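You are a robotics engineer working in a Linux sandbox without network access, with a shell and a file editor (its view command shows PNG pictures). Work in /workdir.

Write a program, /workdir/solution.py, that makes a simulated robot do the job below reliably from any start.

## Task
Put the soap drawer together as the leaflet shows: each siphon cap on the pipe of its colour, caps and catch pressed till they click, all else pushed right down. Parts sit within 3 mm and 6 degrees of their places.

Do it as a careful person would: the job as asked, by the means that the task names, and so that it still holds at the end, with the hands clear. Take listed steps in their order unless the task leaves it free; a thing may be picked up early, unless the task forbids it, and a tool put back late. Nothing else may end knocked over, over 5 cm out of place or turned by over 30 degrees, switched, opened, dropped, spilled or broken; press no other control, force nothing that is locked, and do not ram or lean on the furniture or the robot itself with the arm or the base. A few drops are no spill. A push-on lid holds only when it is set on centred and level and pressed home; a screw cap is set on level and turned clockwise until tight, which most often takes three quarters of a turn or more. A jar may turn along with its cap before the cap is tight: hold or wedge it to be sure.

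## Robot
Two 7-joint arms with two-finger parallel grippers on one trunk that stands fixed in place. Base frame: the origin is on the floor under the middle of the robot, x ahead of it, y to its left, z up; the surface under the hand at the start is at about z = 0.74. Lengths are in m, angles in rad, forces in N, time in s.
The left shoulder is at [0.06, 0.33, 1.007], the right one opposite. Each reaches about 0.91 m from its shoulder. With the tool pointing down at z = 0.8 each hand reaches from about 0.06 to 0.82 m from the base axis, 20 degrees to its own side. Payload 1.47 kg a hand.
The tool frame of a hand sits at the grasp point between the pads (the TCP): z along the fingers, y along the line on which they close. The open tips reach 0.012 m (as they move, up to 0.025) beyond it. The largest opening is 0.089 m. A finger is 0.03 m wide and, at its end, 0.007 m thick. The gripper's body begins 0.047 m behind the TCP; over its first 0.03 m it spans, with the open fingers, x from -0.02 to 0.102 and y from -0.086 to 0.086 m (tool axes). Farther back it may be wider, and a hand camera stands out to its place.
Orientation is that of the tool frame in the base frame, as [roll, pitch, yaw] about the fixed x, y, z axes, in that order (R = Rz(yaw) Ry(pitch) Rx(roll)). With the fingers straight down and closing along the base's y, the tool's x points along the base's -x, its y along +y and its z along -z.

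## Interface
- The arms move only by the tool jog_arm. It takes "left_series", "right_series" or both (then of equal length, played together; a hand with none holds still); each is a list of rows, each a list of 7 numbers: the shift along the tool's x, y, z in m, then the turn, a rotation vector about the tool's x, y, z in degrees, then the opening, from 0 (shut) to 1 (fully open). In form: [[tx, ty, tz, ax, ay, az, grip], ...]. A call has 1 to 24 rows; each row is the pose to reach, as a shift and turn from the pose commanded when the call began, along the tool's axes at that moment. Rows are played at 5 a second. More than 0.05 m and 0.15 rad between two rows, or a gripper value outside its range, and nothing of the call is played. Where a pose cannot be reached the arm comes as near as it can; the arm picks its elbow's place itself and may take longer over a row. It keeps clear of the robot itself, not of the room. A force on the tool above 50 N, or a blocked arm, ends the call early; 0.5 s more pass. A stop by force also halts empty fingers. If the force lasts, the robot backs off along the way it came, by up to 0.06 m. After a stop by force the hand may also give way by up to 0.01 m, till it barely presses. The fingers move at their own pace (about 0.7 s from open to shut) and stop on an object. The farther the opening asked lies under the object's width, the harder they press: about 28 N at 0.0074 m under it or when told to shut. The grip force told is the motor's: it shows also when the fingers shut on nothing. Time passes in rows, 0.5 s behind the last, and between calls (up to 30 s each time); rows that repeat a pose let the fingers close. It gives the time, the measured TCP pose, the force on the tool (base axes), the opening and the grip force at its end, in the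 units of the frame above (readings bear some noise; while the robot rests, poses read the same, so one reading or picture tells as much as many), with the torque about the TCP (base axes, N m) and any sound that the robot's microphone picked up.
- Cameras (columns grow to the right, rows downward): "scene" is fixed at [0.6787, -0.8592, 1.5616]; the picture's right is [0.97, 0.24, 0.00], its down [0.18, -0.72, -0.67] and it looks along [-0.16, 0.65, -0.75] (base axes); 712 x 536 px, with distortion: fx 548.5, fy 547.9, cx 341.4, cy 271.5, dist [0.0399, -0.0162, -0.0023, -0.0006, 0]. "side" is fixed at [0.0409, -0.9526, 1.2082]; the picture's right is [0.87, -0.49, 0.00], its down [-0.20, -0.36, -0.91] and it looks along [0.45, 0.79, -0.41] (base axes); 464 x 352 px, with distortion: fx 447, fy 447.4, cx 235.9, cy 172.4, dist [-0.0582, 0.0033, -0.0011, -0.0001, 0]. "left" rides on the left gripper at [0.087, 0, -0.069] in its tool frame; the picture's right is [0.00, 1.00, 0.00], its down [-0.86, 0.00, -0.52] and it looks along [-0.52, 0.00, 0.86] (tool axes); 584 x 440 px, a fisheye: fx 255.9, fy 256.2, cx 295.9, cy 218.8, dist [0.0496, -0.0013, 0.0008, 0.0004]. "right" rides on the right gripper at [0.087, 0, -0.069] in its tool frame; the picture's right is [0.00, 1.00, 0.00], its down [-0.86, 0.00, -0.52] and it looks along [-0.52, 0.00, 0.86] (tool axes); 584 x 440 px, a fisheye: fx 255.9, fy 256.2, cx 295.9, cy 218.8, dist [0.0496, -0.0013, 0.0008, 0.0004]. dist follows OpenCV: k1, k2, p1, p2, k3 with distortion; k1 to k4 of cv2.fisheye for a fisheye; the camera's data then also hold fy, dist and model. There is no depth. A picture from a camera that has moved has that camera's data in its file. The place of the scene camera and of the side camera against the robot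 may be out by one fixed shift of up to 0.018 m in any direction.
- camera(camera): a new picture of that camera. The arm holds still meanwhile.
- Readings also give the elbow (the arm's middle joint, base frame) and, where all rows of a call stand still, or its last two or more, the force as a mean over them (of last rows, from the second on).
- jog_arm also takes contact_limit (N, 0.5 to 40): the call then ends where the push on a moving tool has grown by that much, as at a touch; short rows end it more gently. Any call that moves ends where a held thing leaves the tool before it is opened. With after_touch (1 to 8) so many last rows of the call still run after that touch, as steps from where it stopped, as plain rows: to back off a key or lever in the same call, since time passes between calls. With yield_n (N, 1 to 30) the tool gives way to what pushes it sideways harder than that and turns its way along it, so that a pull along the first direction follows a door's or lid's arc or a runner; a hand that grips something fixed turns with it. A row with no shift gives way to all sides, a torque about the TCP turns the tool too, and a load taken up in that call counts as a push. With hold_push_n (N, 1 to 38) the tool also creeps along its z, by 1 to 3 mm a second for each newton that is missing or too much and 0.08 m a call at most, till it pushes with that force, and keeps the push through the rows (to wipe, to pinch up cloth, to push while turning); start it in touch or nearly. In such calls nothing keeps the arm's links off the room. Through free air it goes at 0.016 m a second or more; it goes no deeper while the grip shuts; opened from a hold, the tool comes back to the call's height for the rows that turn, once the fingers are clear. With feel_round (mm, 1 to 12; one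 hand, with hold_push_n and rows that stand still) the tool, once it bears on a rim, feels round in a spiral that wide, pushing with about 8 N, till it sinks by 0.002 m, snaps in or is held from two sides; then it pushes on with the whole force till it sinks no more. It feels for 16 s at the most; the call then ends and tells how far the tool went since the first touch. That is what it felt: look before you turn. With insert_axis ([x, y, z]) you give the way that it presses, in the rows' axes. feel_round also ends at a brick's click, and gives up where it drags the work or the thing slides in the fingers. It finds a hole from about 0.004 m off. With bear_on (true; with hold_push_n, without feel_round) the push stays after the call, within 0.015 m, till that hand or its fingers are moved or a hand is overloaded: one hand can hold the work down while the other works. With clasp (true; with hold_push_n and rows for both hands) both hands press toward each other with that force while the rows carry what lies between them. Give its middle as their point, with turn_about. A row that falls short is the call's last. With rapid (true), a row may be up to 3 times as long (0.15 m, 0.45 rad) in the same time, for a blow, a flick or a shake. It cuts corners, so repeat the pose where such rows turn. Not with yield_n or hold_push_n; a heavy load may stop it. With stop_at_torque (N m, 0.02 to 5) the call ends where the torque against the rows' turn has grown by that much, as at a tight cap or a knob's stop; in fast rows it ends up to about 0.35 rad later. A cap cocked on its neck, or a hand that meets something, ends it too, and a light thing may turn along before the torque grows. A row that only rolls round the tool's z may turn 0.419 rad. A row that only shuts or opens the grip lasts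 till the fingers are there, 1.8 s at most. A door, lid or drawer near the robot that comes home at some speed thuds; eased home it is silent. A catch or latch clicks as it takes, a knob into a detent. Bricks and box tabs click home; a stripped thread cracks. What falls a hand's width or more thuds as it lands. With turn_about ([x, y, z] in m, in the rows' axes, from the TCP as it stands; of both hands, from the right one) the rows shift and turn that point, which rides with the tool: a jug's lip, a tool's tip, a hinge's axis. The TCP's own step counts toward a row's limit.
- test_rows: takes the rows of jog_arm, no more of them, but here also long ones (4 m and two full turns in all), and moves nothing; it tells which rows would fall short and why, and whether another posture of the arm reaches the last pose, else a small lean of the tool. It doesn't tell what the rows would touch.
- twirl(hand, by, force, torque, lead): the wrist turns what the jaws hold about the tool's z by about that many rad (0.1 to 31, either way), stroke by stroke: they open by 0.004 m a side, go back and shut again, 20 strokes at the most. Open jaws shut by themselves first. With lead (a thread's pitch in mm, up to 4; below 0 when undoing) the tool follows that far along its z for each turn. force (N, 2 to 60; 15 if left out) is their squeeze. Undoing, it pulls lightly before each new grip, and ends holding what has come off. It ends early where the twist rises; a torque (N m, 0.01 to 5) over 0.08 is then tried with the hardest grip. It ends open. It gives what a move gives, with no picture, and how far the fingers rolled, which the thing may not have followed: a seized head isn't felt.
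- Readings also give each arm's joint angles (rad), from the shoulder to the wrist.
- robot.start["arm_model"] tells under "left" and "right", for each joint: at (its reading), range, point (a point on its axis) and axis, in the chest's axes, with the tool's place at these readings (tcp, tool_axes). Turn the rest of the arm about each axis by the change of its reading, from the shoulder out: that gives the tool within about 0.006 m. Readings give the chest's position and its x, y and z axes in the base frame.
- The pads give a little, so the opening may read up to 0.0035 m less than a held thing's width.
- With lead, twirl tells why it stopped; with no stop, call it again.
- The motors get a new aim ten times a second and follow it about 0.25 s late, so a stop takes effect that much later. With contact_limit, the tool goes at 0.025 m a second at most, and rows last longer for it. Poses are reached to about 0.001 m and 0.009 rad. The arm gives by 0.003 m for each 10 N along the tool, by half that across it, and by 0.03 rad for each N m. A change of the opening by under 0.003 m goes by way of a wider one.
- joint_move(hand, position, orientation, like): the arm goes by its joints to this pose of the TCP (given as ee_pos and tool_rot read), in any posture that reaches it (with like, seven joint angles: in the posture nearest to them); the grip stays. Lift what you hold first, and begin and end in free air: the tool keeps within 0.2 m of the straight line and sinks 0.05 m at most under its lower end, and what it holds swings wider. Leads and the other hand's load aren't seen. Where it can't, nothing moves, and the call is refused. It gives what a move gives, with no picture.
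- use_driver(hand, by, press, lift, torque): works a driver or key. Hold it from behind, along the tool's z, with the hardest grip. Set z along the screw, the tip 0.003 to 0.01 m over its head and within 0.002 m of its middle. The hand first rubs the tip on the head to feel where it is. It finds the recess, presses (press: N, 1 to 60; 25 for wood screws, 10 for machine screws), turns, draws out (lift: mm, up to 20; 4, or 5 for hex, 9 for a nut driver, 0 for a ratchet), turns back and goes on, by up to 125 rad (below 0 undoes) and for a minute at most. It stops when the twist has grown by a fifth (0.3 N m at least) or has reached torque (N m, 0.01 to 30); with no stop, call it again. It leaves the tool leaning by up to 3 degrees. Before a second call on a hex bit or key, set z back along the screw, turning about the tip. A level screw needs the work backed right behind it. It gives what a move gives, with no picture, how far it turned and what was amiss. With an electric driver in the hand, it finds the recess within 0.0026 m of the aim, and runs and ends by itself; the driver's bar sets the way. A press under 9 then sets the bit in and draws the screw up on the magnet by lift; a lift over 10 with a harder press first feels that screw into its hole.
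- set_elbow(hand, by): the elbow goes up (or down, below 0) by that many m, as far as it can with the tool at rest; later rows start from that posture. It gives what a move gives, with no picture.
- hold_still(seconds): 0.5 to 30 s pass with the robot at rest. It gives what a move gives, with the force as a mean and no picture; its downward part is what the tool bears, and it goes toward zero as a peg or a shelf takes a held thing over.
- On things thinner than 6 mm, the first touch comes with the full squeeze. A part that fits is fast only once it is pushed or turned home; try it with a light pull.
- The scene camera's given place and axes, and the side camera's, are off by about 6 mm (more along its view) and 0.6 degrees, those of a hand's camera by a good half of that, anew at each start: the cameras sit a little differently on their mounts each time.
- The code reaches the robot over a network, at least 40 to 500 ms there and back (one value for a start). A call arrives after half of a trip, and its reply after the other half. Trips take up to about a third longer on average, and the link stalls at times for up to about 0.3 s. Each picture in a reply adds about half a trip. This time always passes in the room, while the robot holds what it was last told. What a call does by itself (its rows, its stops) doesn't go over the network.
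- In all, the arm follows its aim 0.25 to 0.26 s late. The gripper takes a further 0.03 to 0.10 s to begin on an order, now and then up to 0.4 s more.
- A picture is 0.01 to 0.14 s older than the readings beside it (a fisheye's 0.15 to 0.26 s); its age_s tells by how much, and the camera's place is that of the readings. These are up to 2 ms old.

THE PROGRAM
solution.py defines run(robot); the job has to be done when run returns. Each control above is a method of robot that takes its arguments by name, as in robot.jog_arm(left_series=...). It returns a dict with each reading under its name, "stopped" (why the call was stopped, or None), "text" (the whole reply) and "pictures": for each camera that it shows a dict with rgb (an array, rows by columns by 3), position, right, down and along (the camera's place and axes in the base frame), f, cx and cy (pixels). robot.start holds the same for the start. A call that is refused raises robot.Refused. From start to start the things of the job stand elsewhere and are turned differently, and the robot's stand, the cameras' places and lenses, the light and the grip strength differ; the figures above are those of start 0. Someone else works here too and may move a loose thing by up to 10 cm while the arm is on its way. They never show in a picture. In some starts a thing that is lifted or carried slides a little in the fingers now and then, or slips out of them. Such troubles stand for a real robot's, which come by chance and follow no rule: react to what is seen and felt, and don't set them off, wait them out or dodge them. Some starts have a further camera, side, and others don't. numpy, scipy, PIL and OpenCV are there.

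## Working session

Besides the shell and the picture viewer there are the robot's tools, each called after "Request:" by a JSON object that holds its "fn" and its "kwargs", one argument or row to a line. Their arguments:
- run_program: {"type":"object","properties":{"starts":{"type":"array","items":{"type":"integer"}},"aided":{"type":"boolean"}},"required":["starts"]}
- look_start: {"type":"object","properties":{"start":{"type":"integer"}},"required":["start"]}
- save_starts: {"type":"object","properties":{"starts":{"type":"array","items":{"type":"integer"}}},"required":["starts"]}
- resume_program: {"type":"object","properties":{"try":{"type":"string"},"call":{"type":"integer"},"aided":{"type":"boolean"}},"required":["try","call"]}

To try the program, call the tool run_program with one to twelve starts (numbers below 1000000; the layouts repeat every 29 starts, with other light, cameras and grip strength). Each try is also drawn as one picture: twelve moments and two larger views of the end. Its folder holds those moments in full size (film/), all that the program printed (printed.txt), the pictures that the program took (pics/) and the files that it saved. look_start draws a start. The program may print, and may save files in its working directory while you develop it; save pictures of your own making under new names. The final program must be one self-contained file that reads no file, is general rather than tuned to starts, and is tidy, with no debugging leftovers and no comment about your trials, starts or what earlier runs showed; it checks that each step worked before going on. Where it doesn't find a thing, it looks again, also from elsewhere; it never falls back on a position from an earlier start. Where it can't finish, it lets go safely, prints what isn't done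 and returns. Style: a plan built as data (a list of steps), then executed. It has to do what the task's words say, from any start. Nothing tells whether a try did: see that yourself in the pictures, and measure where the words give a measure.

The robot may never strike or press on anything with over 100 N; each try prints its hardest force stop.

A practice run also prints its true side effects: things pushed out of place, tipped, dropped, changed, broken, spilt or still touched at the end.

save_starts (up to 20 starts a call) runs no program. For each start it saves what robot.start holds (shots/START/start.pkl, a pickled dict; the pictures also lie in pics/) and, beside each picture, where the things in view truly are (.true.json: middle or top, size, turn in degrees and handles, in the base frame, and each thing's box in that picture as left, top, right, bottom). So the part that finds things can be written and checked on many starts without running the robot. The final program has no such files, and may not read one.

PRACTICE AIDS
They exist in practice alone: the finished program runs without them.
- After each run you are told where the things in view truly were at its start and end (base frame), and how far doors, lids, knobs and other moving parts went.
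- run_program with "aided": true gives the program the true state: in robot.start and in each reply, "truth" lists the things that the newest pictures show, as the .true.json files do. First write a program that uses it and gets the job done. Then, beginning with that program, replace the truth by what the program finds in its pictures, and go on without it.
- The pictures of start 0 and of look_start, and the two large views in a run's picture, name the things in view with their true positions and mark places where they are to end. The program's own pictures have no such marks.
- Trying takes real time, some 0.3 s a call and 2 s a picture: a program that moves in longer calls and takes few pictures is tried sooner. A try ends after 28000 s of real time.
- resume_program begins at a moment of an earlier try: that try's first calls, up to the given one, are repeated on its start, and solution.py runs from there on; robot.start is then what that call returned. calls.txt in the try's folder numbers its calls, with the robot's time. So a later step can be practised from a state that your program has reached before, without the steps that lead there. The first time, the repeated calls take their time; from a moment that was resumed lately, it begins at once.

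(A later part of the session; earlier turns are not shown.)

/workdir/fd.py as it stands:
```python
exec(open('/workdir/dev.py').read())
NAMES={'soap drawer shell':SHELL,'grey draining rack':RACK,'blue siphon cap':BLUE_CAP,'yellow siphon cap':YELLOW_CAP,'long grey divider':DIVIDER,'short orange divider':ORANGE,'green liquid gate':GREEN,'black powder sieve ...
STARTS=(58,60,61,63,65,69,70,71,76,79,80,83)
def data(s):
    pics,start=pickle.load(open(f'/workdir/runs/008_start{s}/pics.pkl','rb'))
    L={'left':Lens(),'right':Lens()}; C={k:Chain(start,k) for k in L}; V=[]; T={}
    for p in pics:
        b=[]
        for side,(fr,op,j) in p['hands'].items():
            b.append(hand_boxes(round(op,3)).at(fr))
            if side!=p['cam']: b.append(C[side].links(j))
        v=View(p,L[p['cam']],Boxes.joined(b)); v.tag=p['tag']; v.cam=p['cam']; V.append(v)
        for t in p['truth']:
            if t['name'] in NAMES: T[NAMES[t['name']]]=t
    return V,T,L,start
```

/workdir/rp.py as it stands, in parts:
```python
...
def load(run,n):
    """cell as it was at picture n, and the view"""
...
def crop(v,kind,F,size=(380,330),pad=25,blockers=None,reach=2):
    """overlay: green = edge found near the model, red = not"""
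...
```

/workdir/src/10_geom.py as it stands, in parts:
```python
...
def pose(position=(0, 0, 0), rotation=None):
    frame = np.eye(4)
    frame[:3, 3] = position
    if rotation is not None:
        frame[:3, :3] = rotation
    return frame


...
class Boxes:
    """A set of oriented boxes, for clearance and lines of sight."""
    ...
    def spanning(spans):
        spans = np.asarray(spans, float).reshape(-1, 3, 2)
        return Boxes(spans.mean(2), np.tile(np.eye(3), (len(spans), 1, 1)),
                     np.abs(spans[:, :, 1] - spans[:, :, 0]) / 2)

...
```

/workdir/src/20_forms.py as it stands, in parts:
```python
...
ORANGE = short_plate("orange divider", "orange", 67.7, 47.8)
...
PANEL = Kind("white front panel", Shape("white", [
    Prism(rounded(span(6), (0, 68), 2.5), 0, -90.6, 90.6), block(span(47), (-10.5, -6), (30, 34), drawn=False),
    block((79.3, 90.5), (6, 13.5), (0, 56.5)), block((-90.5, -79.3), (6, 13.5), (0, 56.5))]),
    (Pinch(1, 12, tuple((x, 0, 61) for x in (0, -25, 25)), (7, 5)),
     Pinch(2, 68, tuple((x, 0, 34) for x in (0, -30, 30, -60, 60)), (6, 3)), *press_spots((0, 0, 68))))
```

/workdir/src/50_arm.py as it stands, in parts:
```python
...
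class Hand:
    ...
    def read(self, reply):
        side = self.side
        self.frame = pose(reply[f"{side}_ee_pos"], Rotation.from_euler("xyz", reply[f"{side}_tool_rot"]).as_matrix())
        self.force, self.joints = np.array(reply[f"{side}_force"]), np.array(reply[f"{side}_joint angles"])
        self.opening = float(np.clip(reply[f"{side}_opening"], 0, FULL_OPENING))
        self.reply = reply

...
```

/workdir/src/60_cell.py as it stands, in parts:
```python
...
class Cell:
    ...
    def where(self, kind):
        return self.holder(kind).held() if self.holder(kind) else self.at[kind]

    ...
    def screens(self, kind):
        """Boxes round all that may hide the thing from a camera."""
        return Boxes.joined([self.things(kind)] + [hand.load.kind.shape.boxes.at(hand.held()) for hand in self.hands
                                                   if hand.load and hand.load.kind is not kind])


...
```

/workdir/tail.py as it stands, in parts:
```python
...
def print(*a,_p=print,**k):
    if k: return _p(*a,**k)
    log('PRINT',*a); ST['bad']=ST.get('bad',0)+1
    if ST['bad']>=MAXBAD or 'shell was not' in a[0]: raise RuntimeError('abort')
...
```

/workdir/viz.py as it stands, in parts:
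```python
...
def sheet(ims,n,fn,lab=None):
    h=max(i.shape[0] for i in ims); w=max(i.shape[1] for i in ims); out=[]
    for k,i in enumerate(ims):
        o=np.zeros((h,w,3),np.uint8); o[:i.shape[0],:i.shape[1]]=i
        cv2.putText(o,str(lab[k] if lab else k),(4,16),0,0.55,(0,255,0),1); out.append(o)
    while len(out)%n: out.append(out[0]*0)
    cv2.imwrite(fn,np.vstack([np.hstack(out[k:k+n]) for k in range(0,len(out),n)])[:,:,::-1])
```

Request:
{"fn": "run_program", "kwargs": {
  "starts": [109,87,95,103],
  "aided": true
}}

```text
start 109: the program ran to its end; ended at 928 s after 636 calls; force stops 0; side effects: none; picture: runs/011_start109/film.png
truly, at the start (base frame, m): soap drawer shell middle [0.527, -0.123, 0.766], turned -2.0 degrees; long grey divider middle [0.525, 0.117, 0.772], turned -94.0 degrees; short orange divider middle [0.446, 0.212, 0.772], turned -94.0 degrees; green liquid gate middle [0.526, 0.207, 0.77], turned -94.0 degrees; purple gel cup middle [0.692, -0.08, 0.758], turned 103.0 degrees; black powder sieve middle [0.663, -0.408, 0.76], turned 62.0 degrees; teal softener cover middle [0.711, -0.283, 0.754], turned -172.0 degrees; white front panel middle [0.502, -0.502, 0.774], turned 41.0 degrees; blue siphon cap middle [0.502, -0.394, 0.756], turned 176.0 degrees; yellow siphon cap middle [0.649, -0.174, 0.756], turned 102.0 degrees; red release catch middle [0.678, 0.041, 0.754], turned -55.0 degrees; grey draining rack middle [0.529, 0.172, 0.752], turned -94.0 degrees
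truly, at the end (base frame, m): soap drawer shell middle [0.536, -0.128, 0.766], turned -3.0 degrees; long grey divider middle [0.54, -0.135, 0.768], turned -3.0 degrees; short orange divider middle [0.576, -0.137, 0.768], turned 177.0 degrees; green liquid gate middle [0.502, -0.087, 0.766], turned 178.0 degrees; purple gel cup middle [0.497, -0.173, 0.762], turned 177.0 degrees; black powder sieve middle [0.503, -0.061, 0.764], turned 177.0 degrees; teal softener cover middle [0.573, -0.188, 0.794], turned -3.0 degrees; white front panel middle [0.533, -0.293, 0.752], turned -178.0 degrees; blue siphon cap middle [0.575, -0.165, 0.768], turned -16.0 degrees; yellow siphon cap middle [0.579, -0.078, 0.768], turned 69.0 degrees; red release catch middle [0.582, -0.024, 0.779], turned 178.0 degrees; grey draining rack middle [0.529, 0.171, 0.752], turned -94.0 degrees; soap drawer leaflet middle [0.896, -0.135, 0.873], turned -84.0 degrees

start 87: the program ran to its end; ended at 1191 s after 636 calls; force stops 0; side effects: none; picture: runs/011_start87/film.png
truly, at the start (base frame, m): soap drawer shell middle [0.521, -0.061, 0.766], turned -93.0 degrees; long grey divider middle [0.733, -0.011, 0.748], turned 106.0 degrees; short orange divider middle [0.49, 0.17, 0.772], turned -90.0 degrees; green liquid gate middle [0.57, 0.17, 0.77], turned -90.0 degrees; purple gel cup middle [0.628, -0.33, 0.758], turned -33.0 degrees; black powder sieve middle [0.753, -0.379, 0.76], turned 128.0 degrees; teal softener cover middle [0.491, -0.367, 0.754], turned -104.0 degrees; white front panel middle [0.456, -0.552, 0.774], turned 74.0 degrees; blue siphon cap middle [0.448, -0.196, 0.756], turned 66.0 degrees; yellow siphon cap middle [0.556, -0.209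, 0.756], turned 147.0 degrees; red release catch middle [0.738, 0.138, 0.754], turned 62.0 degrees; grey draining rack middle [0.575, 0.135, 0.752], turned -90.0 degrees
truly, at the end (base frame, m): soap drawer shell middle [0.518, -0.064, 0.766], turned -94.0 degrees; long grey divider middle [0.509, -0.069, 0.768], turned -95.0 degrees; short orange divider middle [0.507, -0.104, 0.768], turned 86.0 degrees; green liquid gate middle [0.558, -0.031, 0.766], turned 85.0 degrees; purple gel cup middle [0.473, -0.024, 0.762], turned 86.0 degrees; black powder sieve middle [0.584, -0.035, 0.764], turned -95.0 degrees; teal softener cover middle [0.456, -0.1, 0.794], turned -95.0 degrees; white front panel middle [0.4, -0.055, 0.775], turned -94.0 degrees; blue siphon cap middle [0.479, -0.102, 0.768], turned -135.0 degrees; yellow siphon cap middle [0.566, -0.109, 0.768], turned 49.0 degrees; red release catch middle [0.62, -0.113, 0.779], turned 85.0 degrees

start 95: the program ran to its end; ended at 489 s after 332 calls; force stops 0; side effects: none; picture: runs/011_start95/film.png
truly, at the start (base frame, m): soap drawer shell middle [0.583, 0.0, 0.766], turned -90.0 degrees; long grey divider middle [0.41, 0.271, 0.747], turned -78.0 degrees; short orange divider middle [0.512, 0.246, 0.772], turned -95.0 degrees; green liquid gate middle [0.592, 0.24, 0.77], turned -95.0 degrees; purple gel cup middle [0.598, -0.204, 0.758], turned 29.0 degrees; black powder sieve middle [0.787, -0.359, 0.76], turned -19.0 degrees; teal softener cover middle [0.534, -0.356, 0.754], turned 3.0 degrees; white front panel middle [0.396, -0.261, 0.774], turned -86.0 degrees; blue siphon cap middle [0.431, -0.105, 0.756], turned -100.0 degrees; yellow siphon cap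 middle [0.452, -0.166, 0.756], turned -38.0 degrees; red release catch middle [0.742, 0.047, 0.754], turned -144.0 degrees; grey draining rack middle [0.594, 0.205, 0.752], turned -95.0 degrees
truly, at the end (base frame, m): soap drawer shell middle [0.585, 0.002, 0.766], turned -90.0 degrees; long grey divider middle [0.576, -0.003, 0.768], turned -90.0 degrees; short orange divider middle [0.54, 0.047, 0.769], turned -140.0 degrees; green liquid gate middle [0.592, 0.24, 0.77], turned -95.0 degrees; purple gel cup middle [0.598, -0.204, 0.758], turned 29.0 degrees; black powder sieve middle [0.787, -0.359, 0.76], turned -19.0 degrees; teal softener cover middle [0.534, -0.356, 0.754], turned 3.0 degrees; white front panel middle [0.396, -0.261, 0.774], turned -86.0 degrees; blue siphon cap middle [0.549, -0.039, 0.768], turned -98.0 degrees; yellow siphon cap middle [0.637, -0.039, 0.768], turned 86.0 degrees; red release catch middle [0.742, 0.047, 0.754], turned -144.0 degrees; grey draining rack middle [0.594, 0.204, 0.752], turned -95.0 degrees; soap drawer leaflet middle [0.93, 0.066, 0.873], turned -99.0 degrees

start 103: the program ran to its end; ended at 988 s after 570 calls; force stops 0; side effects: none; picture: runs/011_start103/film.png
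truly, at the start (base frame, m): soap drawer shell middle [0.568, 0.0, 0.766], turned -97.0 degrees; long grey divider middle [0.54, 0.2, 0.752], turned 96.0 degrees; short orange divider middle [0.461, 0.33, 0.772], turned -84.0 degrees; green liquid gate middle [0.54, 0.338, 0.77], turned -84.0 degrees; purple gel cup middle [0.758, -0.022, 0.758], turned -25.0 degrees; black powder sieve middle [0.514, -0.335, 0.76], turned -71.0 degrees; teal softener cover middle [0.767, -0.265, 0.754], turned 44.0 degrees; white front panel middle [0.385, -0.227, 0.774], turned 90.0 degrees; blue siphon cap middle [0.384, -0.045, 0.756], turned 40.0 degrees; yellow siphon cap middle [0.602, -0.179, 0.756], turned 166.0 degrees; red release catch middle [0.76, 0.287, 0.754], turned 82.0 degrees; grey draining rack middle [0.549, 0.304, 0.752], turned -84.0 degrees
truly, at the end (base frame, m): soap drawer shell middle [0.525, 0.031, 0.766], turned -97.0 degrees; long grey divider middle [0.517, 0.027, 0.768], turned -97.0 degrees; short orange divider middle [0.512, -0.008, 0.768], turned -97.0 degrees; green liquid gate middle [0.566, 0.062, 0.766], turned -98.0 degrees; purple gel cup middle [0.482, 0.073, 0.762], turned -97.0 degrees; black powder sieve middle [0.594, 0.058, 0.764], turned 83.0 degrees; teal softener cover middle [0.462, -0.002, 0.794], turned -97.0 degrees; white front panel middle [0.408, 0.045, 0.775], turned -97.0 degrees; blue siphon cap middle [0.485, -0.005, 0.768], turned -160.0 degrees; yellow siphon cap middle [0.572, -0.016, 0.768], turned 56.0 degrees; red release catch middle [0.625, -0.022, 0.779], turned 83.0 degrees; grey draining rack middle [0.55, 0.305, 0.752], turned -83.0 degrees
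```

```bash
cd /workdir && ./L 011_start87 1 230
```

```text
   0     0  take_stock
   0     0   survey
  57    98   search long grey divider ('0.50', '[709.6 -17.9 747.9] r[-12.5  94.2  13.8]') [0.733, -0.011, 0.748]
  57    98  carry_out
  57    98   locate blue cap
  60   124    refit blue cap r17 0.43  d [-0.  1. -0.] 2.7deg err [-0.  0. -0.]
  60   124   seize blue cap [l w24 o40 t0 c0.00]
  66   140    refit blue cap l18 0.59  d [-0.7 -0.8  0. ] 4.4deg err [-1. -1. -0.]
  66   140    refit blue cap l18,r17 0.52  d [-0.3 -0.5 -0.1] 12.3deg err [-1. -0. -0.]
  69   146    feel 5.0 True left [1.1 0.3 0.8] F [-0.4  0.1  0.6]
  72   150    opening 0.0 -> 23.1 F [-0.3 -0.2  0. ]
  73   152   insert blue cap [l w24 o31 t0 c0.00]
  80   163    refit shell l19,r20 0.44  d [0.1 0.3 0.1] 0.1deg err [-1.  1.  0.]
  80   163    gauge l19,r20 True [0.33, 0.23, 0.28, 0.3] 0.34 [-7.5 -0.3  1.6] r[0.1 9.  0. ]
  80   163   clicked False
  80   163   insert blue cap [l w24 o31 t9 c0.05]
  89   184    refit shell l21,r22 0.49  d [ 0.2 -0.2  0. ] 0.1deg err [-1.  0.  0.]
  89   184    gauge l21,r22 True [0.43, 0.31, 0.34, 0.34] 0.46 [ 3.9 -0.5  1. ] r[-0.1 -5.1  0. ]
  91   189    feel 5.0 True left [ 0.1 -1.4  0.1] F [-1.1  0.3  0. ] z37.2
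  98   199    feel 5.0 True left [-1.4 -0.7  1.4] F [0.9 0.4 3.5] z11.5
  99   201    ~ jog_arm None {'heard': 'snap'}
  99   201    push 10.0 F [-1.   3.   9.4] tool [ 485.6 -101.3  793.5] z9.9
 100   203    push 1.0 F [-0.2  0.1  0.6] tool [ 485.3 -101.2  793.5] z9.9
 101   205    opening 31.0 -> 31.2 F [ 0.4 -0.3  0. ]
 102   207   clicked True
 102   207   inspect blue cap
 110   219    refit shell r23,r24 0.60  d [-0.4 -0.6 -0.2] 0.1deg err [-1.  1. -0.]
 110   219    refit blue cap r23,r24 0.65  d [-0.5 -0.9 -1.6] 4.2deg err [-1.  0. -2.]
 110   219   => seen True off [ 0.3 -0.1 -1.3] r[ 0.3  0.5 -4.2] [ 0.43 -1.33  0.58]
 110   219  ==== DONE blue cap
 110   219  carry_out
 110   219   locate yellow cap
 113   222    refit yellow cap r25 0.55  d [ 0.4  1.6 -0. ] 11.2deg err [ 0.  0. -0.]
 113   222   seize yellow cap [r w24 o40 t0 c0.00]
 116   229    refit yellow cap r26 0.56  d [-0.7  0.2  0. ] 13.0deg err [-1.  0. -0.]
 116   229    refit yellow cap r26,r25 0.57  d [-0.6  0.1 -0. ] 0.4deg err [-0.  0. -0.]
 119   234    feel 5.0 True left [ 0.4  0.3 -2.7] F [-0.3 -0.8  0.2]
 121   237    opening 0.0 -> 23.8 F [ 0.3  0.2 -0.4]
 122   239   insert yellow cap [r w24 o31 t0 c0.00]
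 131   253    refit shell r27,l28 0.48  d [ 0.7 -0.1  0.1] 0.1deg err [-0.  1. -0.]
 131   253    gauge r27,l28 True [0.5, 0.19, 0.31, 0.34] 0.51 [-0.1  0.7  0.3] r[ 0.4 -2.4 -0.1]
 133   258    feel 5.0 True left [-1.   0.   0.5] F [-0.8  0.3  0.6] z37.5
 136   264    feel 5.0 False left [ 0.5 -0.7  3.1] F [-0.3  0.   1.3] z13.1
 137   266    ~ jog_arm None {'heard': 'snap'}
 137   266    push 10.0 F [-0.2 -1.3  9.6] tool [ 572.1 -105.   793.8] z11.6
 138   268    push 1.0 F [-0.1 -1.   0.3] tool [ 570.4 -105.9  793.9] z11.7
 139   269    opening 31.0 -> 31.4 F [ 0.2 -0.1  0.2]
 140   272   clicked True
 140   272   inspect yellow cap
 148   283    refit shell r29,r30 0.63  d [-1.7 -0.7  0.1] 0.1deg err [-1.  0.  0.]
 148   283    refit yellow cap r29,r30 0.64  d [-1.3 -0.6 -1. ] 4.9deg err [-1. -0. -1.]
 148   283   => seen True off [ 0.1  0.4 -1.1] r[ 0.1  0.3 -5. ] [ 0.34 -1.1   0.3 ]
 148   283  ==== DONE yellow cap
 148   283  carry_out
 148   283   locate long grey divider
 151   287    refit long grey divider r31 0.72  d [-2.   0.2 -2.7] 6.4deg err [-2.  0. -2.]
 155   297    refit long grey divider r31,r32 0.55  d [1.2 0.2 4.3] 5.8deg err [-1.  0. -0.]
 155   297   seize long grey divider [l w48 o64 t23 c0.95]
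 158   303    refit long grey divider l33 0.74  d [ 1.4 -0.7 -2.4] 4.1deg err [ 0. -0. -1.]
 158   303    refit long grey divider l33,r31,r32 0.43  d [-0.   0.  -0.2] 0.2deg err [-1.  0. -0.]
 161   309    feel 5.0 True left [-1.7  1.7 -1.5] F [ 1.4  1.1 -0.6]
 163   312    opening 0.0 -> 47.7 F [-0.8  0.2 -0.5]
 164   314   hand_over left [r w3 o19 t45 c0.00]
 180   347    gauge l34,r35,r37 True [0.53, 0.44, 0.4, 0.4] 0.53 [-1.3 -0.9  0.4] r[-2.9  0.3  1.1]
 180   347    seize long grey divider [r w3 o19 t42 c0.00]
 183   352     gauge r38 True [0.57] 0.57 [0. 0. 0.] r[0. 0. 0.]
 183   352     gauge r38,r35,r37 True [0.58] 0.58 [-0.5 -0.2  0. ] r[-0.2  0.1  0. ]
 186   357     feel 5.0 True left [-0.7 -0.2 -0.3] F [-0.9 -0.4 -0.1]
 189   361     opening 0.0 -> 2.8 F [-0.1 -0.2 -1.2]
 190   363    opening 60.0 -> 60.2 F [-0.5  0.7  0.2]
 193   369   insert long grey divider [r w3 o10 t0 c0.00]
 201   379    refit shell r39,l40 0.58  d [ 1.  -0.1  0. ] 0.1deg err [-0. -0.  0.]
 201   379    gauge r39,l40 True [0.48, 0.17, 0.22, 0.39] 0.48 [ 1.5 -0.2 -0.4] r[ 0.4 -0.3  0.3]
 202   383    feel 5.0 True left [1.1 0.1 1.5] F [0.3 0.3 0.2] z56.6
 207   394    feel 5.0 False left [-0.1  1.4  3.4] F [-0.1 -1.2  0.6] z4.5
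 208   396    push 10.0 F [-2.1 -2.3 11.1] tool [487.7 -64.4 799.3] z4.6
 209   398    push 15.0 F [-3.4 -3.6 13.5] tool [488.2 -64.3 799.2] z4.5
 210   400    push 1.0 F [ 0.3 -0.1  0.2] tool [486.5 -65.  799.2] z4.5
 211   402    opening 10.0 -> 10.0 F [ 0.5 -0.7  0.2]
 212   404   clicked False
 212   404   inspect long grey divider
 220   416    refit shell r41,r42 0.60  d [-1.2  1.  -0.1] 0.4deg err [-0.  0. -0.]
 220   416    refit long grey divider r41,r42 0.52  d [-1.3  0.6 -0.6] 0.7deg err [0. 0. 0.]
 220   416   => seen True off [ 0.4 -0.2  1.1] r[ 0.1 -0.4  0.1] [0.32 1.06 0.45]
 220   416  ==== DONE long grey divider
 220   416  carry_out
 220   416   locate orange divider
 223   420    refit orange divider l43 0.72  d [2.5 1.4 0.7] 1.5deg err [1. 0. 1.]
 228   433    refit orange divider l43,l44 0.68  d [-1.8 -0.4 -0.7] 0.7deg err [-0. -0.  0.]
 228   433   seize orange divider [l w3 o19 t0 c0.00]
 232   444    refit orange divider l45 0.77  d [0.7 0.8 0.4] 0.5deg err [0. 1. 1.]
 232   444    refit orange divider l45,l43,l44 0.71  d [ 0.7  0.2 -0. ] 0.7deg err [ 0. -0.  0.]
 235   450    feel 5.0 True left [ 0.2  0.5 -0.4] F [-0.3 -1.  -0.2]
 236   452    opening 0.0 -> 2.8 F [0.6 0.3 0. ]
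 237   454   insert orange divider [l w3 o10 t0 c0.38]
 247   474    refit shell l46,r47 0.55  d [-0.3 -0.2  0.2] 0.1deg err [-1. -0.  0.]
 247   474    gauge l46,r47 True [0.73] 0.73 [ 0.3 -0.1  0.9] r[ 0.2 -0.3 -0.5]
 249   477    feel 5.0 True left [-0.1 -0.7 -0.6] F [ 0.3  0.3 -0.3] z54.5
 255   489    feel 5.0 True left [-0.8 -0.   2.1] F [ 0.6 -0.3  2.5] z3.2
 256   491    push 10.0 F [-0.7  1.1  9.1] tool [ 508.2 -102.2  798.9] z3.1
 257   493    push 1.0 F [0.9 0.1 0.7] tool [ 507.3 -101.6  799. ] z3.2
 258   494    opening 10.0 -> 10.2 F [-0.8  0.  -0.1]
 259   496   clicked False
 259   496   inspect orange divider
 270   518    refit shell r48,r49 0.41  d [-3.3 -0.1 -0.1] 1.1deg err [ 2. -0.  0.]
 270   518    refit orange divider r48,r49 0.47  d [-0.7  1.7  0.6] 6.9deg err [ 2.  1. -0.]
 270   518   => seen True off [3.2 2.  0.9] r[  10.6    2.  -179.2] [1.48 0.73 6.88]
 270   518  ==== DONE orange divider
 270   518  carry_out
 270   518   locate green gate
 273   523    refit green gate l50 0.64  d [0.5 1.  1.8] 0.9deg err [ 1. -0.  1.]
 276   530    refit green gate l50,l51 0.66  d [-1.2  0.2 -0.5] 0.7deg err [ 0. -0.  0.]
 276   530   seize green gate [l w3 o19 t1 c0.00]
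 280   542    refit green gate l52 0.76  d [0.1 0.6 0.5] 0.5deg err [0. 0. 1.]
 280   542    refit green gate l52,l50,l51 0.71  d [ 0.  -0.1 -0.1] 0.4deg err [ 0. -0.  0.]
 284   548    feel 5.0 True left [-0.1 -1.2  0.5] F [-0.2 -0.1 -0.3]
 287   552    opening 0.0 -> 2.7 F [ 0.6 -0.3 -0.8]
 288   554   insert green gate [l w3 o10 t0 c0.00]
 299   578    refit shell l53,r54 0.45  d [-1.6 -0.7  0.7] 0.1deg err [ 0. -1.  1.]
 299   578    gauge l53,r54 True [0.75] 0.75 [-0.1  0.5  1. ] r[ 0.2  0.7 -0.5]
 301   581    feel 5.0 True left [-0.2 -1.7 -1.1] F [ 0.3 -0.2 -0.2] z54.7
 308   594    feel 5.0 True left [0.8 0.2 1.7] F [0.8 0.5 3.1] z3.5
 309   596    push 10.0 F [-2.7  4.7 11.1] tool [554.7 -29.5 795.2] z3.1
 310   598    push 1.0 F [0.7 0.  0.8] tool [553.5 -28.1 795.8] z3.7
 311   599    opening 10.0 -> 9.9 F [-0.8  0.5 -0.8]
 312   602   clicked False
 312   602   inspect green gate
 320   616    refit shell r55,r56 0.69  d [-0.9  0.7 -0.7] 0.1deg err [-1.  1.  0.]
 320   616    refit green gate r55,r56 0.58  d [ 0.   5.9 -0.3] 0.2deg err [-0.  5. -0.]
 320   616   => seen True off [0.6 5.2 1. ] r[  0.3   0.  179.9] [5.28 1.01 0.18]
 320   616   seize green gate [l w3 o19 t0 c0.00]
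 325   627    refit green gate l57 0.69  d [ 1. -1. -0.] 0.3deg err [ 1.  4. -0.]
 325   627    refit green gate l57,r55,r56 0.52  d [ 0.2 -3.6 -0.5] 1.6deg err [ 0.  2. -0.]
 327   632    feel 5.0 True left [1.6 3.  0. ] F [-1.  -0.6 -0.4]
 329   634    opening 0.0 -> 2.6 F [-0.6 -1.8 -0.3]
 330   636   insert green gate [l w3 o10 t1 c0.00]
 338   649    refit shell l58,r59 0.54  d [ 0.1  0.6 -0. ] 0.2deg err [-2.  0.  0.]
 338   649    gauge l58,r59 True [0.75] 0.75 [2.3 0.4 0.5] r[ 0.4 -1.2 -0.7]
 341   653    feel 5.0 True left [1.4 0.2 0.3] F [ 0.4 -0.1 -0.4] z55.4
 344   661    feel 5.0 True left [ 0.5 -1.5  2.4] F [-0.3  0.4  2.9] z3.5
 345   664    push 10.0 F [-2.3  2.8  9.2] tool [553.5 -27.4 795.3] z3.4
 346   665    push 1.0 F [-0.1  0.2  0.6] tool [553.  -27.1 795.5] z3.6
 347   667    opening 10.0 -> 10.2 F [-0.1  0.8  0.1]
 348   669   clicked False
 348   669   inspect green gate
 356   683    refit shell r60,r61 0.66  d [-0.1 -0.7 -0.1] 0.0deg err [-1.  0. -0.]
 356   683    refit green gate r60,r61 0.68  d [-0.1 -1.4  0.3] 0.8deg err [-1.  0. -0.]
 356   683   => seen True off [ 0.  -0.7  0.9] r[  0.2  -0.2 179.3] [0.71 0.91 0.76]
 356   683  ==== DONE green gate
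 356   683  carry_out
 356   683   locate black sieve
 359   690    refit black sieve r62 0.47  d [-0.1  0.3 -0.2] 1.1deg err [-1. -0. -0.]
 359   690   seize black sieve [r w5 o21 t0 c0.14]
 362   695    refit black sieve r63 0.47  d [0.5 0.2 0. ] 0.5deg err [-1. -0.  0.]
 362   695    refit black sieve r63,r62 0.45  d [0.3 0.1 0.1] 0.3deg err [-1. -0.  0.]
 365   700    feel 5.0 True left [-0.7  0.5  1.3] F [-0.1  0.6  1. ]
 368   704    opening 0.0 -> 4.1 F [-1.   0.1  0.8]
 369   707   insert black sieve [r w5 o12 t0 c0.00]
 378   727    refit shell r64,l65 0.54  d [ 0.7 -0.2  0.1] 0.0deg err [-1.  0.  0.]
 378   727    gauge r64,l65 True [0.6] 0.6 [ 1.2  0.3 -0.3] r[ 0.2  0.4 -0.6]
 379   728    feel 5.0 True left [ 0.2 -0.2 -0.3] F [ 1.3  0.1 -0.2] z54.8
 387   742    feel 5.0 False left [0.4 1.  3.5] F [ 0.6 -0.6  0.2] z4.6
 388   744    push 10.0 F [-1.2 -0.7  9.9] tool [582.7 -29.1 790. ] z4.3
 389   747    push 15.0 F [-2.8 -2.8 16.1] tool [583.4 -28.8 790. ] z4.3
 390   749    push 1.0 F [0.5 0.6 2.1] tool [581.  -29.7 790. ] z4.3
 391   750    opening 11.6 -> 12.1 F [-0.1  1.1 -0.3]
 392   752   clicked False
 392   752   inspect black sieve
 401   770    refit shell r66,r67 0.69  d [0.5 1.  0.2] 0.2deg err [-1.  0.  0.]
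 401   770    refit black sieve r66,r67 0.58  d [-0.6  0.9  0.8] 1.9deg err [-1.  0.  1.]
 401   770   => seen True off [-0.1 -1.2  1.9] r[-1.5 -0.6 -0.8] [0.74 1.88 1.82]
 401   770   press black sieve
 411   788    feel 5.0 False left [-1.2  1.2  5.9] F [0.5 0.3 0.4]
 412   790    push 10.0 F [-2.1  1.9 10.9] tool [580.7 -27.8 808.2]
 413   792    push 1.0 F [ 0.1 -0.5  0.7] tool [579.8 -27.7 808.6]
 414   794   inspect black sieve
 422   809    refit shell r68,r69 0.67  d [ 0.5 -0.4 -0.1] 0.1deg err [-1. -0.  0.]
 422   809    refit black sieve r68,r69 0.63  d [-0.4 -1.  -2.6] 1.9deg err [-1.  1. -1.]
 422   809   => seen True off [ 0.5 -2.1 -0.6] r[-1.4  1.4 -0.9] [ 1.91 -0.61  2.16]
 422   809  ==== DONE black sieve
 422   809  carry_out
 422   809   locate purple cup
 425   813    refit purple cup r70 0.58  d [-0.7 -0.8 -0.1] 0.9deg err [-1. -1.  0.]
 425   813   seize purple cup [r w60 o76 t0 c0.00]
 428   818    refit purple cup r71 0.49  d [-0.1  0.6  0.1] 1.2deg err [-1. -0.  0.]
 428   818    refit purple cup r71,r70 0.52  d [0.1 0.3 0. ] 1.0deg err [-1. -1.  0.]
 432   825    feel 5.0 True left [-0.   1.6  2.1] F [ 0.1 -0.7  0.5]
 434   828    opening 0.0 -> 60.0 F [-0.6  0.4  1.2]
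 435   830   insert purple cup [r w60 o67 t0 c0.00]
 443   844    refit shell r72,l73 0.53  d [ 0.9  0.  -0. ] 0.2deg err [ 0. -0.  0.]
 443   844    gauge r72,l73 True [0.49, 0.4, 0.47, 0.49] 0.51 [ 0.5 -0.7 -0.1] r[-0.5  1.4 -0.2]
 445   849    feel 5.0 True left [1.3 0.1 1.3] F [-0.4  0.7  0.6] z15.5
 452   858    feel 5.0 True left [-0.2  0.7  3.4] F [-1.1 -0.3  4.2] z4.6
 453   860    push 10.0 F [-2.3 -3.7 10. ] tool [470.3 -21.8 783.3] z4.4
 454   863    push 15.0 F [-2.6 -3.8 14.7] tool [471.1 -21.1 782.8] z3.9
 455   864    push 1.0 F [-0.9  1.4  1.2] tool [470.1 -22.7 783.3] z4.4
 456   866    opening 67.0 -> 66.8 F [-1.1  0.3  1. ]
 457   868   clicked False
 457   868   inspect purple cup
 465   879    refit shell r74,r75 0.69  d [-0.8 -0.7  0.1] 0.1deg err [-1.  0.  0.]
 465   879    refit purple cup r74,r75 0.78  d [-0.2 -0.5  0.6] 0.4deg err [-1.  0.  1.]
 465   879   => seen True off [-0.1  0.5  1.9] r[ 0.4  0.1 -0. ] [0.33 1.86 0.45]
 465   879   press purple cup
 472   894    feel 5.0 False left [-0.8 -1.2  5.9] F [-0.4  0.6  0. ]
 473   896    push 10.0 F [-3.  -0.4  9.3] tool [466.9 -46.  803.6]
 474   898    push 1.0 F [-0.3  0.2  1.1] tool [466.9 -43.3 804.3]
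 475   900   inspect purple cup
 483   913    refit shell r76,r77 0.69  d [ 0.1  0.  -0.1] 0.0deg err [-1.  0.  0.]
 483   913    refit purple cup r76,r77 0.80  d [ 0.1  0.1 -0.1] 0.2deg err [-1.  0.  1.]
 483   913   => seen True off [-0.2  0.5  1.9] r[ 0.3 -0.   0. ] [0.44 1.85 0.32]
 483   913   press purple cup
 492   929    feel 5.0 False left [-0.4 -0.1  6.3] F [0.2 0.4 0. ]
 493   931    push 10.0 F [-2.5 -0.3  9.9] tool [467.4 -45.4 803.5]
 494   933    push 1.0 F [ 0.9 -0.3  0.5] tool [467.3 -42.7 804.2]
 495   935   inspect purple cup
 503   949    refit shell r78,r79 0.57  d [0.1 0.9 0.1] 0.1deg err [-1.  1.  0.]
 503   949    refit purple cup r78,r79 0.73  d [-0.7 -0.1 -0.4] 2.1deg err [-1.  1.  1.]
 503   949   => seen True off [ 0.8 -0.2  1.3] r[-0.8 -1.7  0.3] [0.27 1.31 1.92]
 503   949  ==== DONE purple cup
 503   949  carry_out
 503   949   locate teal cover
 506   953    refit teal cover r80 0.64  d [-0.2  0.9 -0.3] 0.1deg err [-1.  1.  0.]
 506   953   seize teal cover [r w36 o52 t0 c0.00]
 509   956    refit teal cover r81 0.59  d [-0.2 -0.3  0. ] 0.0deg err [-1.  0.  0.]
 509   956    refit teal cover r81,r80 0.62  d [-0.1 -0.2 -0.1] 0.0deg err [-1.  0.  0.]
 512   962    feel 5.0 True left [1.  0.  0.1] F [ 0.1 -1.   0.6]
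 515   966    opening 0.0 -> 36.0 F [-0.1  0.6  0.2]
 516   968   insert teal cover [r w36 o43 t0 c0.00]
 523   979    refit shell r82,l83 0.50  d [ 2.3 -0.5 -0.7] 0.1deg err [ 1.  1. -0.]
 523   979    gauge r82,l83 True [0.44, 0.06, 0.15, 0.46] 0.46 [ 0.1 -0.7 -0.2] r[-0.7  0.3 -0. ]
```

```bash
cd /workdir && ./L 011_start87 231 70 | grep -v -E "opening|carry_out|locate"; echo; ./L 011_start109 1 1000 | awk '/DONE red catch/{f=1} f' | head -60 | grep -v -E "carry_out"
```

```text
 526   984    feel 5.0 True left [ 0.4  0.8 -0.8] F [-0.2  0.7  0. ] z53.7
 528   988    feel 5.0 False left [-1.4 -0.1  2.3] F [0.1 0.6 1.1] z40.0
 529   991    push 10.0 F [-3.1 -1.2  9. ] tool [436.8 -97.3 820.1] z39.7
 530   992    push 1.0 F [-0.2  0.1  0.5] tool [435.5 -97.9 820.5] z40.1
 532   996   clicked False
 532   996   inspect teal cover
 540  1008    refit shell r84,r85 0.60  d [-1.5 -0.5  0.4] 0.3deg err [-2.  0. -0.]
 540  1008    refit teal cover r84,r85 0.59  d [-1.4 -1.   0.2] 0.7deg err [-1. -0.  0.]
 540  1008   => seen True off [ 0.3 -0.  -0. ] r[ 0.3 -0.3 -0.8] [ 0.22 -0.04  0.89]
 540  1008  ==== DONE teal cover
 543  1014    refit red catch l86 0.57  d [-0.1  0.4 -0. ] 2.5deg err [ 0.  0. -0.]
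 543  1014   seize red catch [l w28 o44 t24 c0.49]
 547  1023    refit red catch l87 0.60  d [0.1 0.4 0. ] 0.3deg err [ 0.  1. -0.]
 547  1023    refit red catch l87,l86 0.61  d [0.1 0.2 0. ] 0.2deg err [ 0.  1. -0.]
 550  1029    feel 5.0 True left [ 1.9 -2.5  0.4] F [0.3 0.5 0.4]
 553  1034   insert red catch [l w28 o35 t24 c0.35]
 555  1037    unwind left
 566  1056    refit shell l88,r89 0.49  d [ 0.8  1.2 -0. ] 0.5deg err [-1.  1. -0.]
 566  1056    gauge l88,r89 True [0.53] 0.53 [-0.7 -1.6  0.4] r[-0.3 -1.7 -0.3]
 568  1059    feel 5.0 True left [ 0.1  1.3 -1.3] F [ 0.5  0.7 -0.1] z41.6
 572  1066    ~ jog_arm None {'heard': 'snap'}
 572  1066    feel 5.0 True left [-0.1 -0.6  2.7] F [-1.2  0.   2.8] z24.6
 573  1068    push 10.0 F [-2.6  1.   9.2] tool [ 626.4 -111.   815. ] z24.4
 574  1070    push 1.0 F [ 1.5 -1.3  3.1] tool [ 626.2 -110.3  815.1] z24.6
 576  1073   clicked True
 576  1073   inspect red catch
 584  1087    refit shell r90,r91 0.56  d [-0.6 -1.4 -0. ] 0.1deg err [-1. -0. -0.]
 584  1087    refit red catch r90,r91 0.40  d [ 1.2 -1.2  0.5] 4.6deg err [-0. -0. -0.]
 584  1087   => seen True off [-0.1  1.7  1. ] r[ 4.2  1.2 -1.3] [0.72 0.97 4.59]
 584  1087  ==== DONE red catch
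 587  1092    refit white front panel r92 0.33  d [-1.1 -1.  -0. ] 1.6deg err [-3. -1. -0.]
 587  1092    search white front panel ('0.54', '[ 375.4 -540.5  752.6] r[-59.   80.1 -81.8]') [0.456, -0.552, 0.774]
 590  1098    refit white front panel r92,r93 0.29  d [2.3 0.6 1.1] 0.7deg err [-46.   2. -20.]
 590  1098    search white front panel ('0.54', '[ 455.8 -552.   739.8] r[-0.  0. 74.]') [0.456, -0.552, 0.774]
 593  1105    refit white front panel r93,r94 0.64  d [-0.1 -0.4  0.1] 0.1deg err [-2.  0. -0.]
 593  1105   seize white front panel [r w12 o28 t0 c0.14]
 596  1111    refit white front panel r95 0.63  d [0.9 0.3 0.1] 0.1deg err [-1.  0. -0.]
 596  1111    refit white front panel r95,r93,r94 0.61  d [ 0.6 -0.2 -0. ] 0.0deg err [-1. -0. -0.]
 598  1115    feel 5.0 True left [-1.4 -0.7  0.5] F [ 0.7 -0.3 -0.3]
 601  1120   insert white front panel [r w12 o19 t0 c0.00]
 610  1140    refit shell r96,l97 0.60  d [ 1.7 -0.2  0.2] 0.3deg err [ 0. -0.  0.]
 610  1140    gauge r96,l97 True [0.7] 0.7 [ 0.5 -1.5 -1. ] r[-1.3  0.2 -0.4]
 614  1145    feel 5.0 True left [-0.1  0.1 -1.5] F [-0.4 -0.2 -0.9] z53.6
 619  1156    feel 5.0 False left [0.5 0.2 4. ] F [ 0.4 -0.2 -0.3] z2.0
 620  1158    push 10.0 F [-3.  -2.   9.6] tool [401.9 -29.2 822. ] z2.0
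 621  1160    push 15.0 F [-4.1 -1.8 13.6] tool [402.1 -28.9 822. ] z2.0
 622  1162    push 1.0 F [-0.2  0.1  0.2] tool [401.6 -29.8 822.5] z2.7
 624  1166   clicked False
 624  1166   inspect white front panel
 633  1182    refit shell r98,r99 0.70  d [-2.  -1.3 -0. ] 0.3deg err [-3.  0.  0.]
 633  1182    refit white front panel r98,r99 0.87  d [ 1.7 -0.8 -2.2] 0.6deg err [ 1.  0. -0.]
 633  1182   => seen True off [-0.2  3.6  0.6] r[0.5 0.2 0.1] [3.34 0.58 0.57]
 633  1182  ==== DONE white front panel
 633  1182  stand_clear
 636  1190  cpu 100.685759507

 505   769  ==== DONE red catch
 505   769   locate white front panel
 508   773    refit white front panel r82 0.66 alt1 d [10.5 -0.2 -0. ] 1.3deg err [10.  1. -0.]
 508   773   seize white front panel [r w12 o28 t0 c0.17]
 512   783    refit white front panel r83 0.64  d [-8.6 -4.6  0. ] 0.4deg err [ 1. -3. -0.]
 512   783    refit white front panel r83,r82 0.45  d [-2.6  0.3  0.4] 0.3deg err [7. 2. 0.]
 516   788    feel 5.0 True left [ 1.7  0.3 -1.3] F [ 0.  -0.7  0.3]
 518   790    opening 0.0 -> 12.1 F [-0.3 -0.2  0. ]
 519   792   insert white front panel [r w12 o19 t0 c0.00]
 526   802    refit shell r84,l85 0.55  d [ 1.2  0.9 -0.3] 0.2deg err [ 1.  1. -0.]
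 526   802    gauge r84,l85 True [0.49, 0.16, 0.37, 0.4] 0.49 [ 3.   1.5 -0. ] r[ 0.5 -0.1  0.1]
 528   805    feel 5.0 True left [ 0.8  0.7 -0.5] F [ 0.6  0.8 -1.2] z54.4
 534   811    feel 5.0 False left [-0.4  0.  54.5] F [-0.2 -0.3  0.3] z52.5
 537   812    refit shell r86,l87 0.54  d [-0.4 -0.3 -0. ] 0.1deg err [ 1.  1. -0.]
 537   812    gauge r86,l87 True [0.49, 0.19, 0.4, 0.49] 0.49 [-0.8 -0.4 -0.1] r[-0.4  0.1  0.1]
 540   817    feel 5.0 True left [ 0.7 -0.1  0.2] F [ 0.5  0.4 -1.4] z55.2
 546   822    feel 5.0 False left [-0.  -0.5 54.5] F [ 0.5 -0.1 -0.7] z52.5
 549   824    refit shell r88,l89 0.54  d [-0.1  0.   0.1] 0.1deg err [1. 1. 0.]
 549   824    gauge r88,l89 True [0.46, 0.17, 0.36, 0.46] 0.47 [0.5 0.  0.1] r[-0.1 -0.1  0. ]
 550   827    feel 5.0 True left [-0.1  0.9  0.1] F [ 0.3  0.6 -0.6] z55.2
 557   834    feel 5.0 False left [-0.7  0.  54.5] F [ 0.2  0.2 -0.5] z52.5
 560   835    refit shell r90,l91 0.53  d [ 0.1  0.  -0. ] 0.0deg err [ 1.  1. -0.]
 560   835    gauge r90,l91 True [0.49, 0.18, 0.39, 0.43] 0.5 [-0.2 -0.2  0.5] r[-0.3  0.1 -0. ]
 562   839    feel 5.0 True left [ 0.4 -0.7 -0.3] F [-0.2 -0.6  0. ] z54.6
 569   845    feel 5.0 False left [ 0.9  0.1 53.9] F [-0.1  0.   0.5] z51.9
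 572   846    refit shell r92,l93 0.53  d [-0.  -0.1 -0. ] 0.0deg err [ 1.  1. -0.]
 572   846    gauge r92,l93 True [0.48, 0.14, 0.39, 0.42] 0.49 [ 0.1  0.4 -0.2] r[ 0.1 -0.1  0.1]
 574   850    feel 5.0 True left [-0.5 -0.1 -1.3] F [ 0.   0.5 -0.9] z53.7
 580   856    feel 5.0 False left [-0.   0.  54.1] F [1.  0.6 0.2] z52.0
 583   857    refit shell r94,l95 0.54  d [ 0.  -0.1 -0.1] 0.1deg err [ 0.  1. -0.]
 583   857    gauge r94,l95 True [0.49, 0.19, 0.38, 0.42] 0.49 [-0.1 -0.4  0.3] r[-0.3  0.3 -0.1]
 585   860    feel 5.0 True left [-0.4 -0.3  1.3] F [ 1.4 -0.5  0.1] z56.2
 593   870    feel 5.0 False left [ 0.8 -0.5 27.3] F [-0.7  0.6 -0.1] z25.4
 594   872    push 10.0 F [-1.4 -2.2  8.6] tool [ 504.2 -246.1  846.9] z25.4
 595   874    push 15.0 F [-4.2 -2.1 13.6] tool [ 504.5 -246.   846.8] z25.3
 596   876    push 1.0 F [-1.2 -0.3  1.7] tool [ 502.8 -245.6  847.8] z26.0
 597   877    opening 19.0 -> 19.2 F [-0.7  0.1 -1. ]
 598   879   clicked False
 598   879   inspect white front panel
 604   886    refit shell r96,r97 0.51  d [1.3 0.4 0.2] 0.3deg err [1. 1. 0.]
 604   886    refit white front panel r96,r97 0.19  d [-2.1 -5.7  3.6] 0.9deg err [-5. 42. 51.]
 604   886   => seen False off [-0.7 -0.4 25.9] r[-0.   0.   0.3] [ 0.87 25.86  0.25]
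 604   886   locate white front panel
 607   888    refit white front panel r98 0.17  d [-3.7 -5.6  4.2] 0.9deg err [-7. 43. 52.]
 607   888    search white front panel ('0.93', '[ 531.2 -258.6  753. ] r[  -1.5  126.3 -126.8]') [0.533, -0.293, 0.752]
 610   893    refit white front panel r98,r99 0.69  d [-0.1 -0.3  0.2] 0.4deg err [-1.  0. -0.]
 610   893   locate white front panel
 615   902    refit white front panel r100 0.81  d [ 1.  -1.2 -0.2] 1.0deg err [ 0. -1. -1.]
 618   906    refit white front panel r100,r101 0.76  d [ 0.5  0.2 -0.3] 0.7deg err [ 0. -1. -1.]
 618   906   locate white front panel
 619   906    ~ short {'right hand would fall short': 'row 8, 9, 10, 11, 12, 13, 14, 15, 16, 17, 18, 19, 20, 21, 22, 23 (row 8: joint 7 at its end (1 is at the sh
 620   906    ~ short {'right hand would fall short': 'row 9, 10, 11, 12, 13, 14, 15, 16, 17, 18, 19, 20, 21, 22 (row 9: joint 7 at its end (1 is at the shoulder)
 621   906    ~ short {'right hand would fall short': 'row 9, 10, 11, 12, 13, 14, 15, 16, 17, 18, 19, 20, 21 (row 9: joint 7 at its end (1 is at the shoulder); sh
 624   912    refit white front panel r102 0.90  d [-0.9  0.2 -0.4] 0.4deg err [-0. -1. -1.]
 627   916    refit white front panel r102,r103 0.84  d [0.3 0.1 0.1] 0.4deg err [-0. -1. -1.]
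 627   916   locate white front panel
 628   916    ~ short {'right hand would fall short': 'row 8, 9, 10, 11, 12, 13, 14, 15, 16, 17, 18, 19, 20, 21, 22, 23 (row 8: joint 7 at its end (1 is at the sh
 629   916    ~ short {'right hand would fall short': 'row 9, 10, 11, 12, 13, 14, 15, 16, 17, 18, 19, 20, 21, 22 (row 9: joint 7 at its end (1 is at the shoulder)
 630   916    ~ short {'right hand would fall short': 'row 9, 10, 11, 12, 13, 14, 15, 16, 17, 18, 19, 20, 21 (row 9: joint 7 at its end (1 is at the shoulder); sh
```

```bash
cd /workdir && ./L 011_start95 1 1000 | awk '/DONE long/{f=1} f' | head -62 | grep -v -E "carry_out"; grep -h TROUBLE runs/011_start103/log.txt;  ls -la --time-style=full-iso runs/011_start87/{start.pkl,end.pkl}; tail -qn1 runs/011*/log.txt
```

```text
 218   343  ==== DONE long grey divider
 218   343   locate orange divider
 221   347    refit orange divider l44 0.72  d [-3.  -4.7  2.3] 2.0deg err [-1.  1. -2.]
 224   352    refit orange divider l44,l45 0.72  d [0.8 0.1 1.3] 1.9deg err [ 1.  1. -1.]
 224   352   seize orange divider [l w3 o19 t1 c0.00]
 228   363    refit orange divider l46 0.74  d [-0.1 -0.7 -0.3] 1.5deg err [-0.  0. -1.]
 228   363    refit orange divider l46,l44,l45 0.74  d [-0.1 -0.3  0.9] 1.5deg err [-0.  1. -0.]
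 230   366    feel 5.0 True left [-0.5  0.6 -0.1] F [-0.2 -0.1 -0.9]
 232   368    opening 0.0 -> 2.7 F [-0.3 -0.5  0.3]
 233   370   insert orange divider [l w3 o10 t0 c0.29]
 238   380    ~ jog_arm stopped in row 11 (left hand): the held thing left the tool; the commanded pose is now the measured one {}
 238   380    TROUBLE the orange divider slipped out of the fingers
 238   380   locate orange divider
 243   387    refit orange divider r47 0.04  d [ 3.2 -0.1 -0.1] 9.3deg err [ 36. -65.  -5.]
 243   387    search orange divider ('0.44', '[523.7  90.8 741.4] r[-126.7    2.6  126.4]') [0.54, 0.047, 0.769]
 246   391    refit orange divider r47,l48 0.03  d [-0.5  0.1  0. ] 0.0deg err [-41.  45. -28.]
 246   391    search orange divider ('0.26', '[523.7  76.  743.7] r[ 92.3  53.4 -89.3]') [0.54, 0.047, 0.769]
 251   398    refit orange divider l48,l49 0.16  d [-1.9 -3.1  0.1] 7.4deg err [-27.   4. -26.]
 251   398    search orange divider ('0.20', '[549.8  61.5 744.2] r[ 91.1  52.6 -90.2]') [0.54, 0.047, 0.769]
 254   402    refit orange divider l49,l50 0.15  d [ 4.  -3.9  1.6] 9.0deg err [-21.   3. -24.]
 254   402    survey
 280   425    search orange divider ('0.29', '[538.2  20.7 744.5] r[-70.5  68.8  70.5]') [0.54, 0.047, 0.769]
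 283   431    refit orange divider r58,l59 0.19 alt1 d [2.4 1.5 0.8] 4.7deg err [ -2.  -1. -24.]
 283   431    search orange divider ('0.23', '[572.4  75.8 771.4] r[ 69.6 -67.6 -68.4]') [0.54, 0.047, 0.769]
 286   437    refit orange divider l59,l60 0.11  d [ 1.4 -4.1 -0.7] 3.4deg err [10. 25.  2.]
 286   437    search orange divider ('0.21', '[528.5  65.2 743.8] r[ 38.8  84.4 -37.7]') [0.54, 0.047, 0.769]
 286   437    TROUBLE the orange divider was not found
 286   437   locate orange divider
 289   441    refit orange divider l61 0.00  d [0. 0. 0.] 0.0deg err [ 8. 28.  3.]
 289   441    search orange divider ('0.37', '[547.6  65.3 741.4] r[-113.8   25.   113.6]') [0.54, 0.047, 0.769]
 292   445    refit orange divider l61,l62 0.09  d [-0.2  0.  -0.2] 0.2deg err [-14.  28. -28.]
 292   445    search orange divider ('0.15', '[531.2  59.7 744.8] r[ 39.5  83.4 -39.4]') [0.54, 0.047, 0.769]
 295   450    refit orange divider l62,l63 0.07  d [-2.1  1.7 -0.1] 3.2deg err [-17.  29. -28.]
 295   450    search orange divider ('0.24', '[532.1  70.  744.5] r[ 86.1  53.7 -81.5]') [0.54, 0.047, 0.769]
 298   454    refit orange divider l63,l64 0.22  d [-0.6 -0.2 -0.5] 1.9deg err [-18.   1. -25.]
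 298   454    survey
 326   477    search orange divider ('0.27', '[539.1  72.  745.9] r[ 71.5  66.5 -73.9]') [0.54, 0.047, 0.769]
 329   484    refit orange divider r72,l73 0.20  d [-0.5 -2.1 -0.4] 3.4deg err [ -2.  -1. -23.]
 329   484    search orange divider ('0.23', '[570.2  75.1 772. ] r[ 68.5 -68.  -69.5]') [0.54, 0.047, 0.769]
 332   489    refit orange divider l73,l74 0.06 alt1 d [-0.1 -1.4 -0. ] 2.4deg err [ 6. 26.  4.]
 332   489    search orange divider ('0.15', '[528.   62.1 789.6] r[ 75.1 163.4  -0.8]') [0.54, 0.047, 0.769]
 332   489    TROUBLE the orange divider was not found
 332   489  ABORT
 332   489  cpu 88.81999062
-rw-r--r-- 1 agent agent  200824 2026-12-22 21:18:32.976698941 +0000 runs/011_start87/end.pkl
-rw-r--r-- 1 agent agent 3183683 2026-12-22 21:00:20.921423195 +0000 runs/011_start87/start.pkl
 569   988  cpu 102.933669098
 636   928  cpu 111.581816664
 636  1190  cpu 100.685759507
 332   489  cpu 88.81999062
```

```bash
cd /workdir && python - <<'E'
exec(open('/workdir/rp.py').read())
ims=[];lab=[]
for run,ns,k in (('011_start109',(82,83,85,100),PANEL),('011_start87',(92,94,98,99),PANEL)):
    for n in ns:
        c,v=load(run,n); ims.append(crop(v,k,c.where(k),blockers=c.screens(k))); lab.append(n)
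for n in (47,48,49,50):
    c,v=load('011_start95',n); ims.append(crop(v,ORANGE,pose(c.truth[ORANGE]['centre'] if ORANGE in c.truth else (0.54,0.047,0.769))@pose(-0.024*Z),pad=50,blockers=Boxes.spanning([[(0,1),(-1,1),(0.8,0.801)]]))); lab.append(n)
print(c.truth[ORANGE])
sheet(ims,4,'v/a.png',lab)
E
```

```text
{'name': 'short orange divider', 'centre': [0.54, 0.047, 0.769], 'size': [0.068, 0.003, 0.048], 'yaw': -140.0, 'tilt': 66, 'foot_top_z': [0.742, 0.796]}
```

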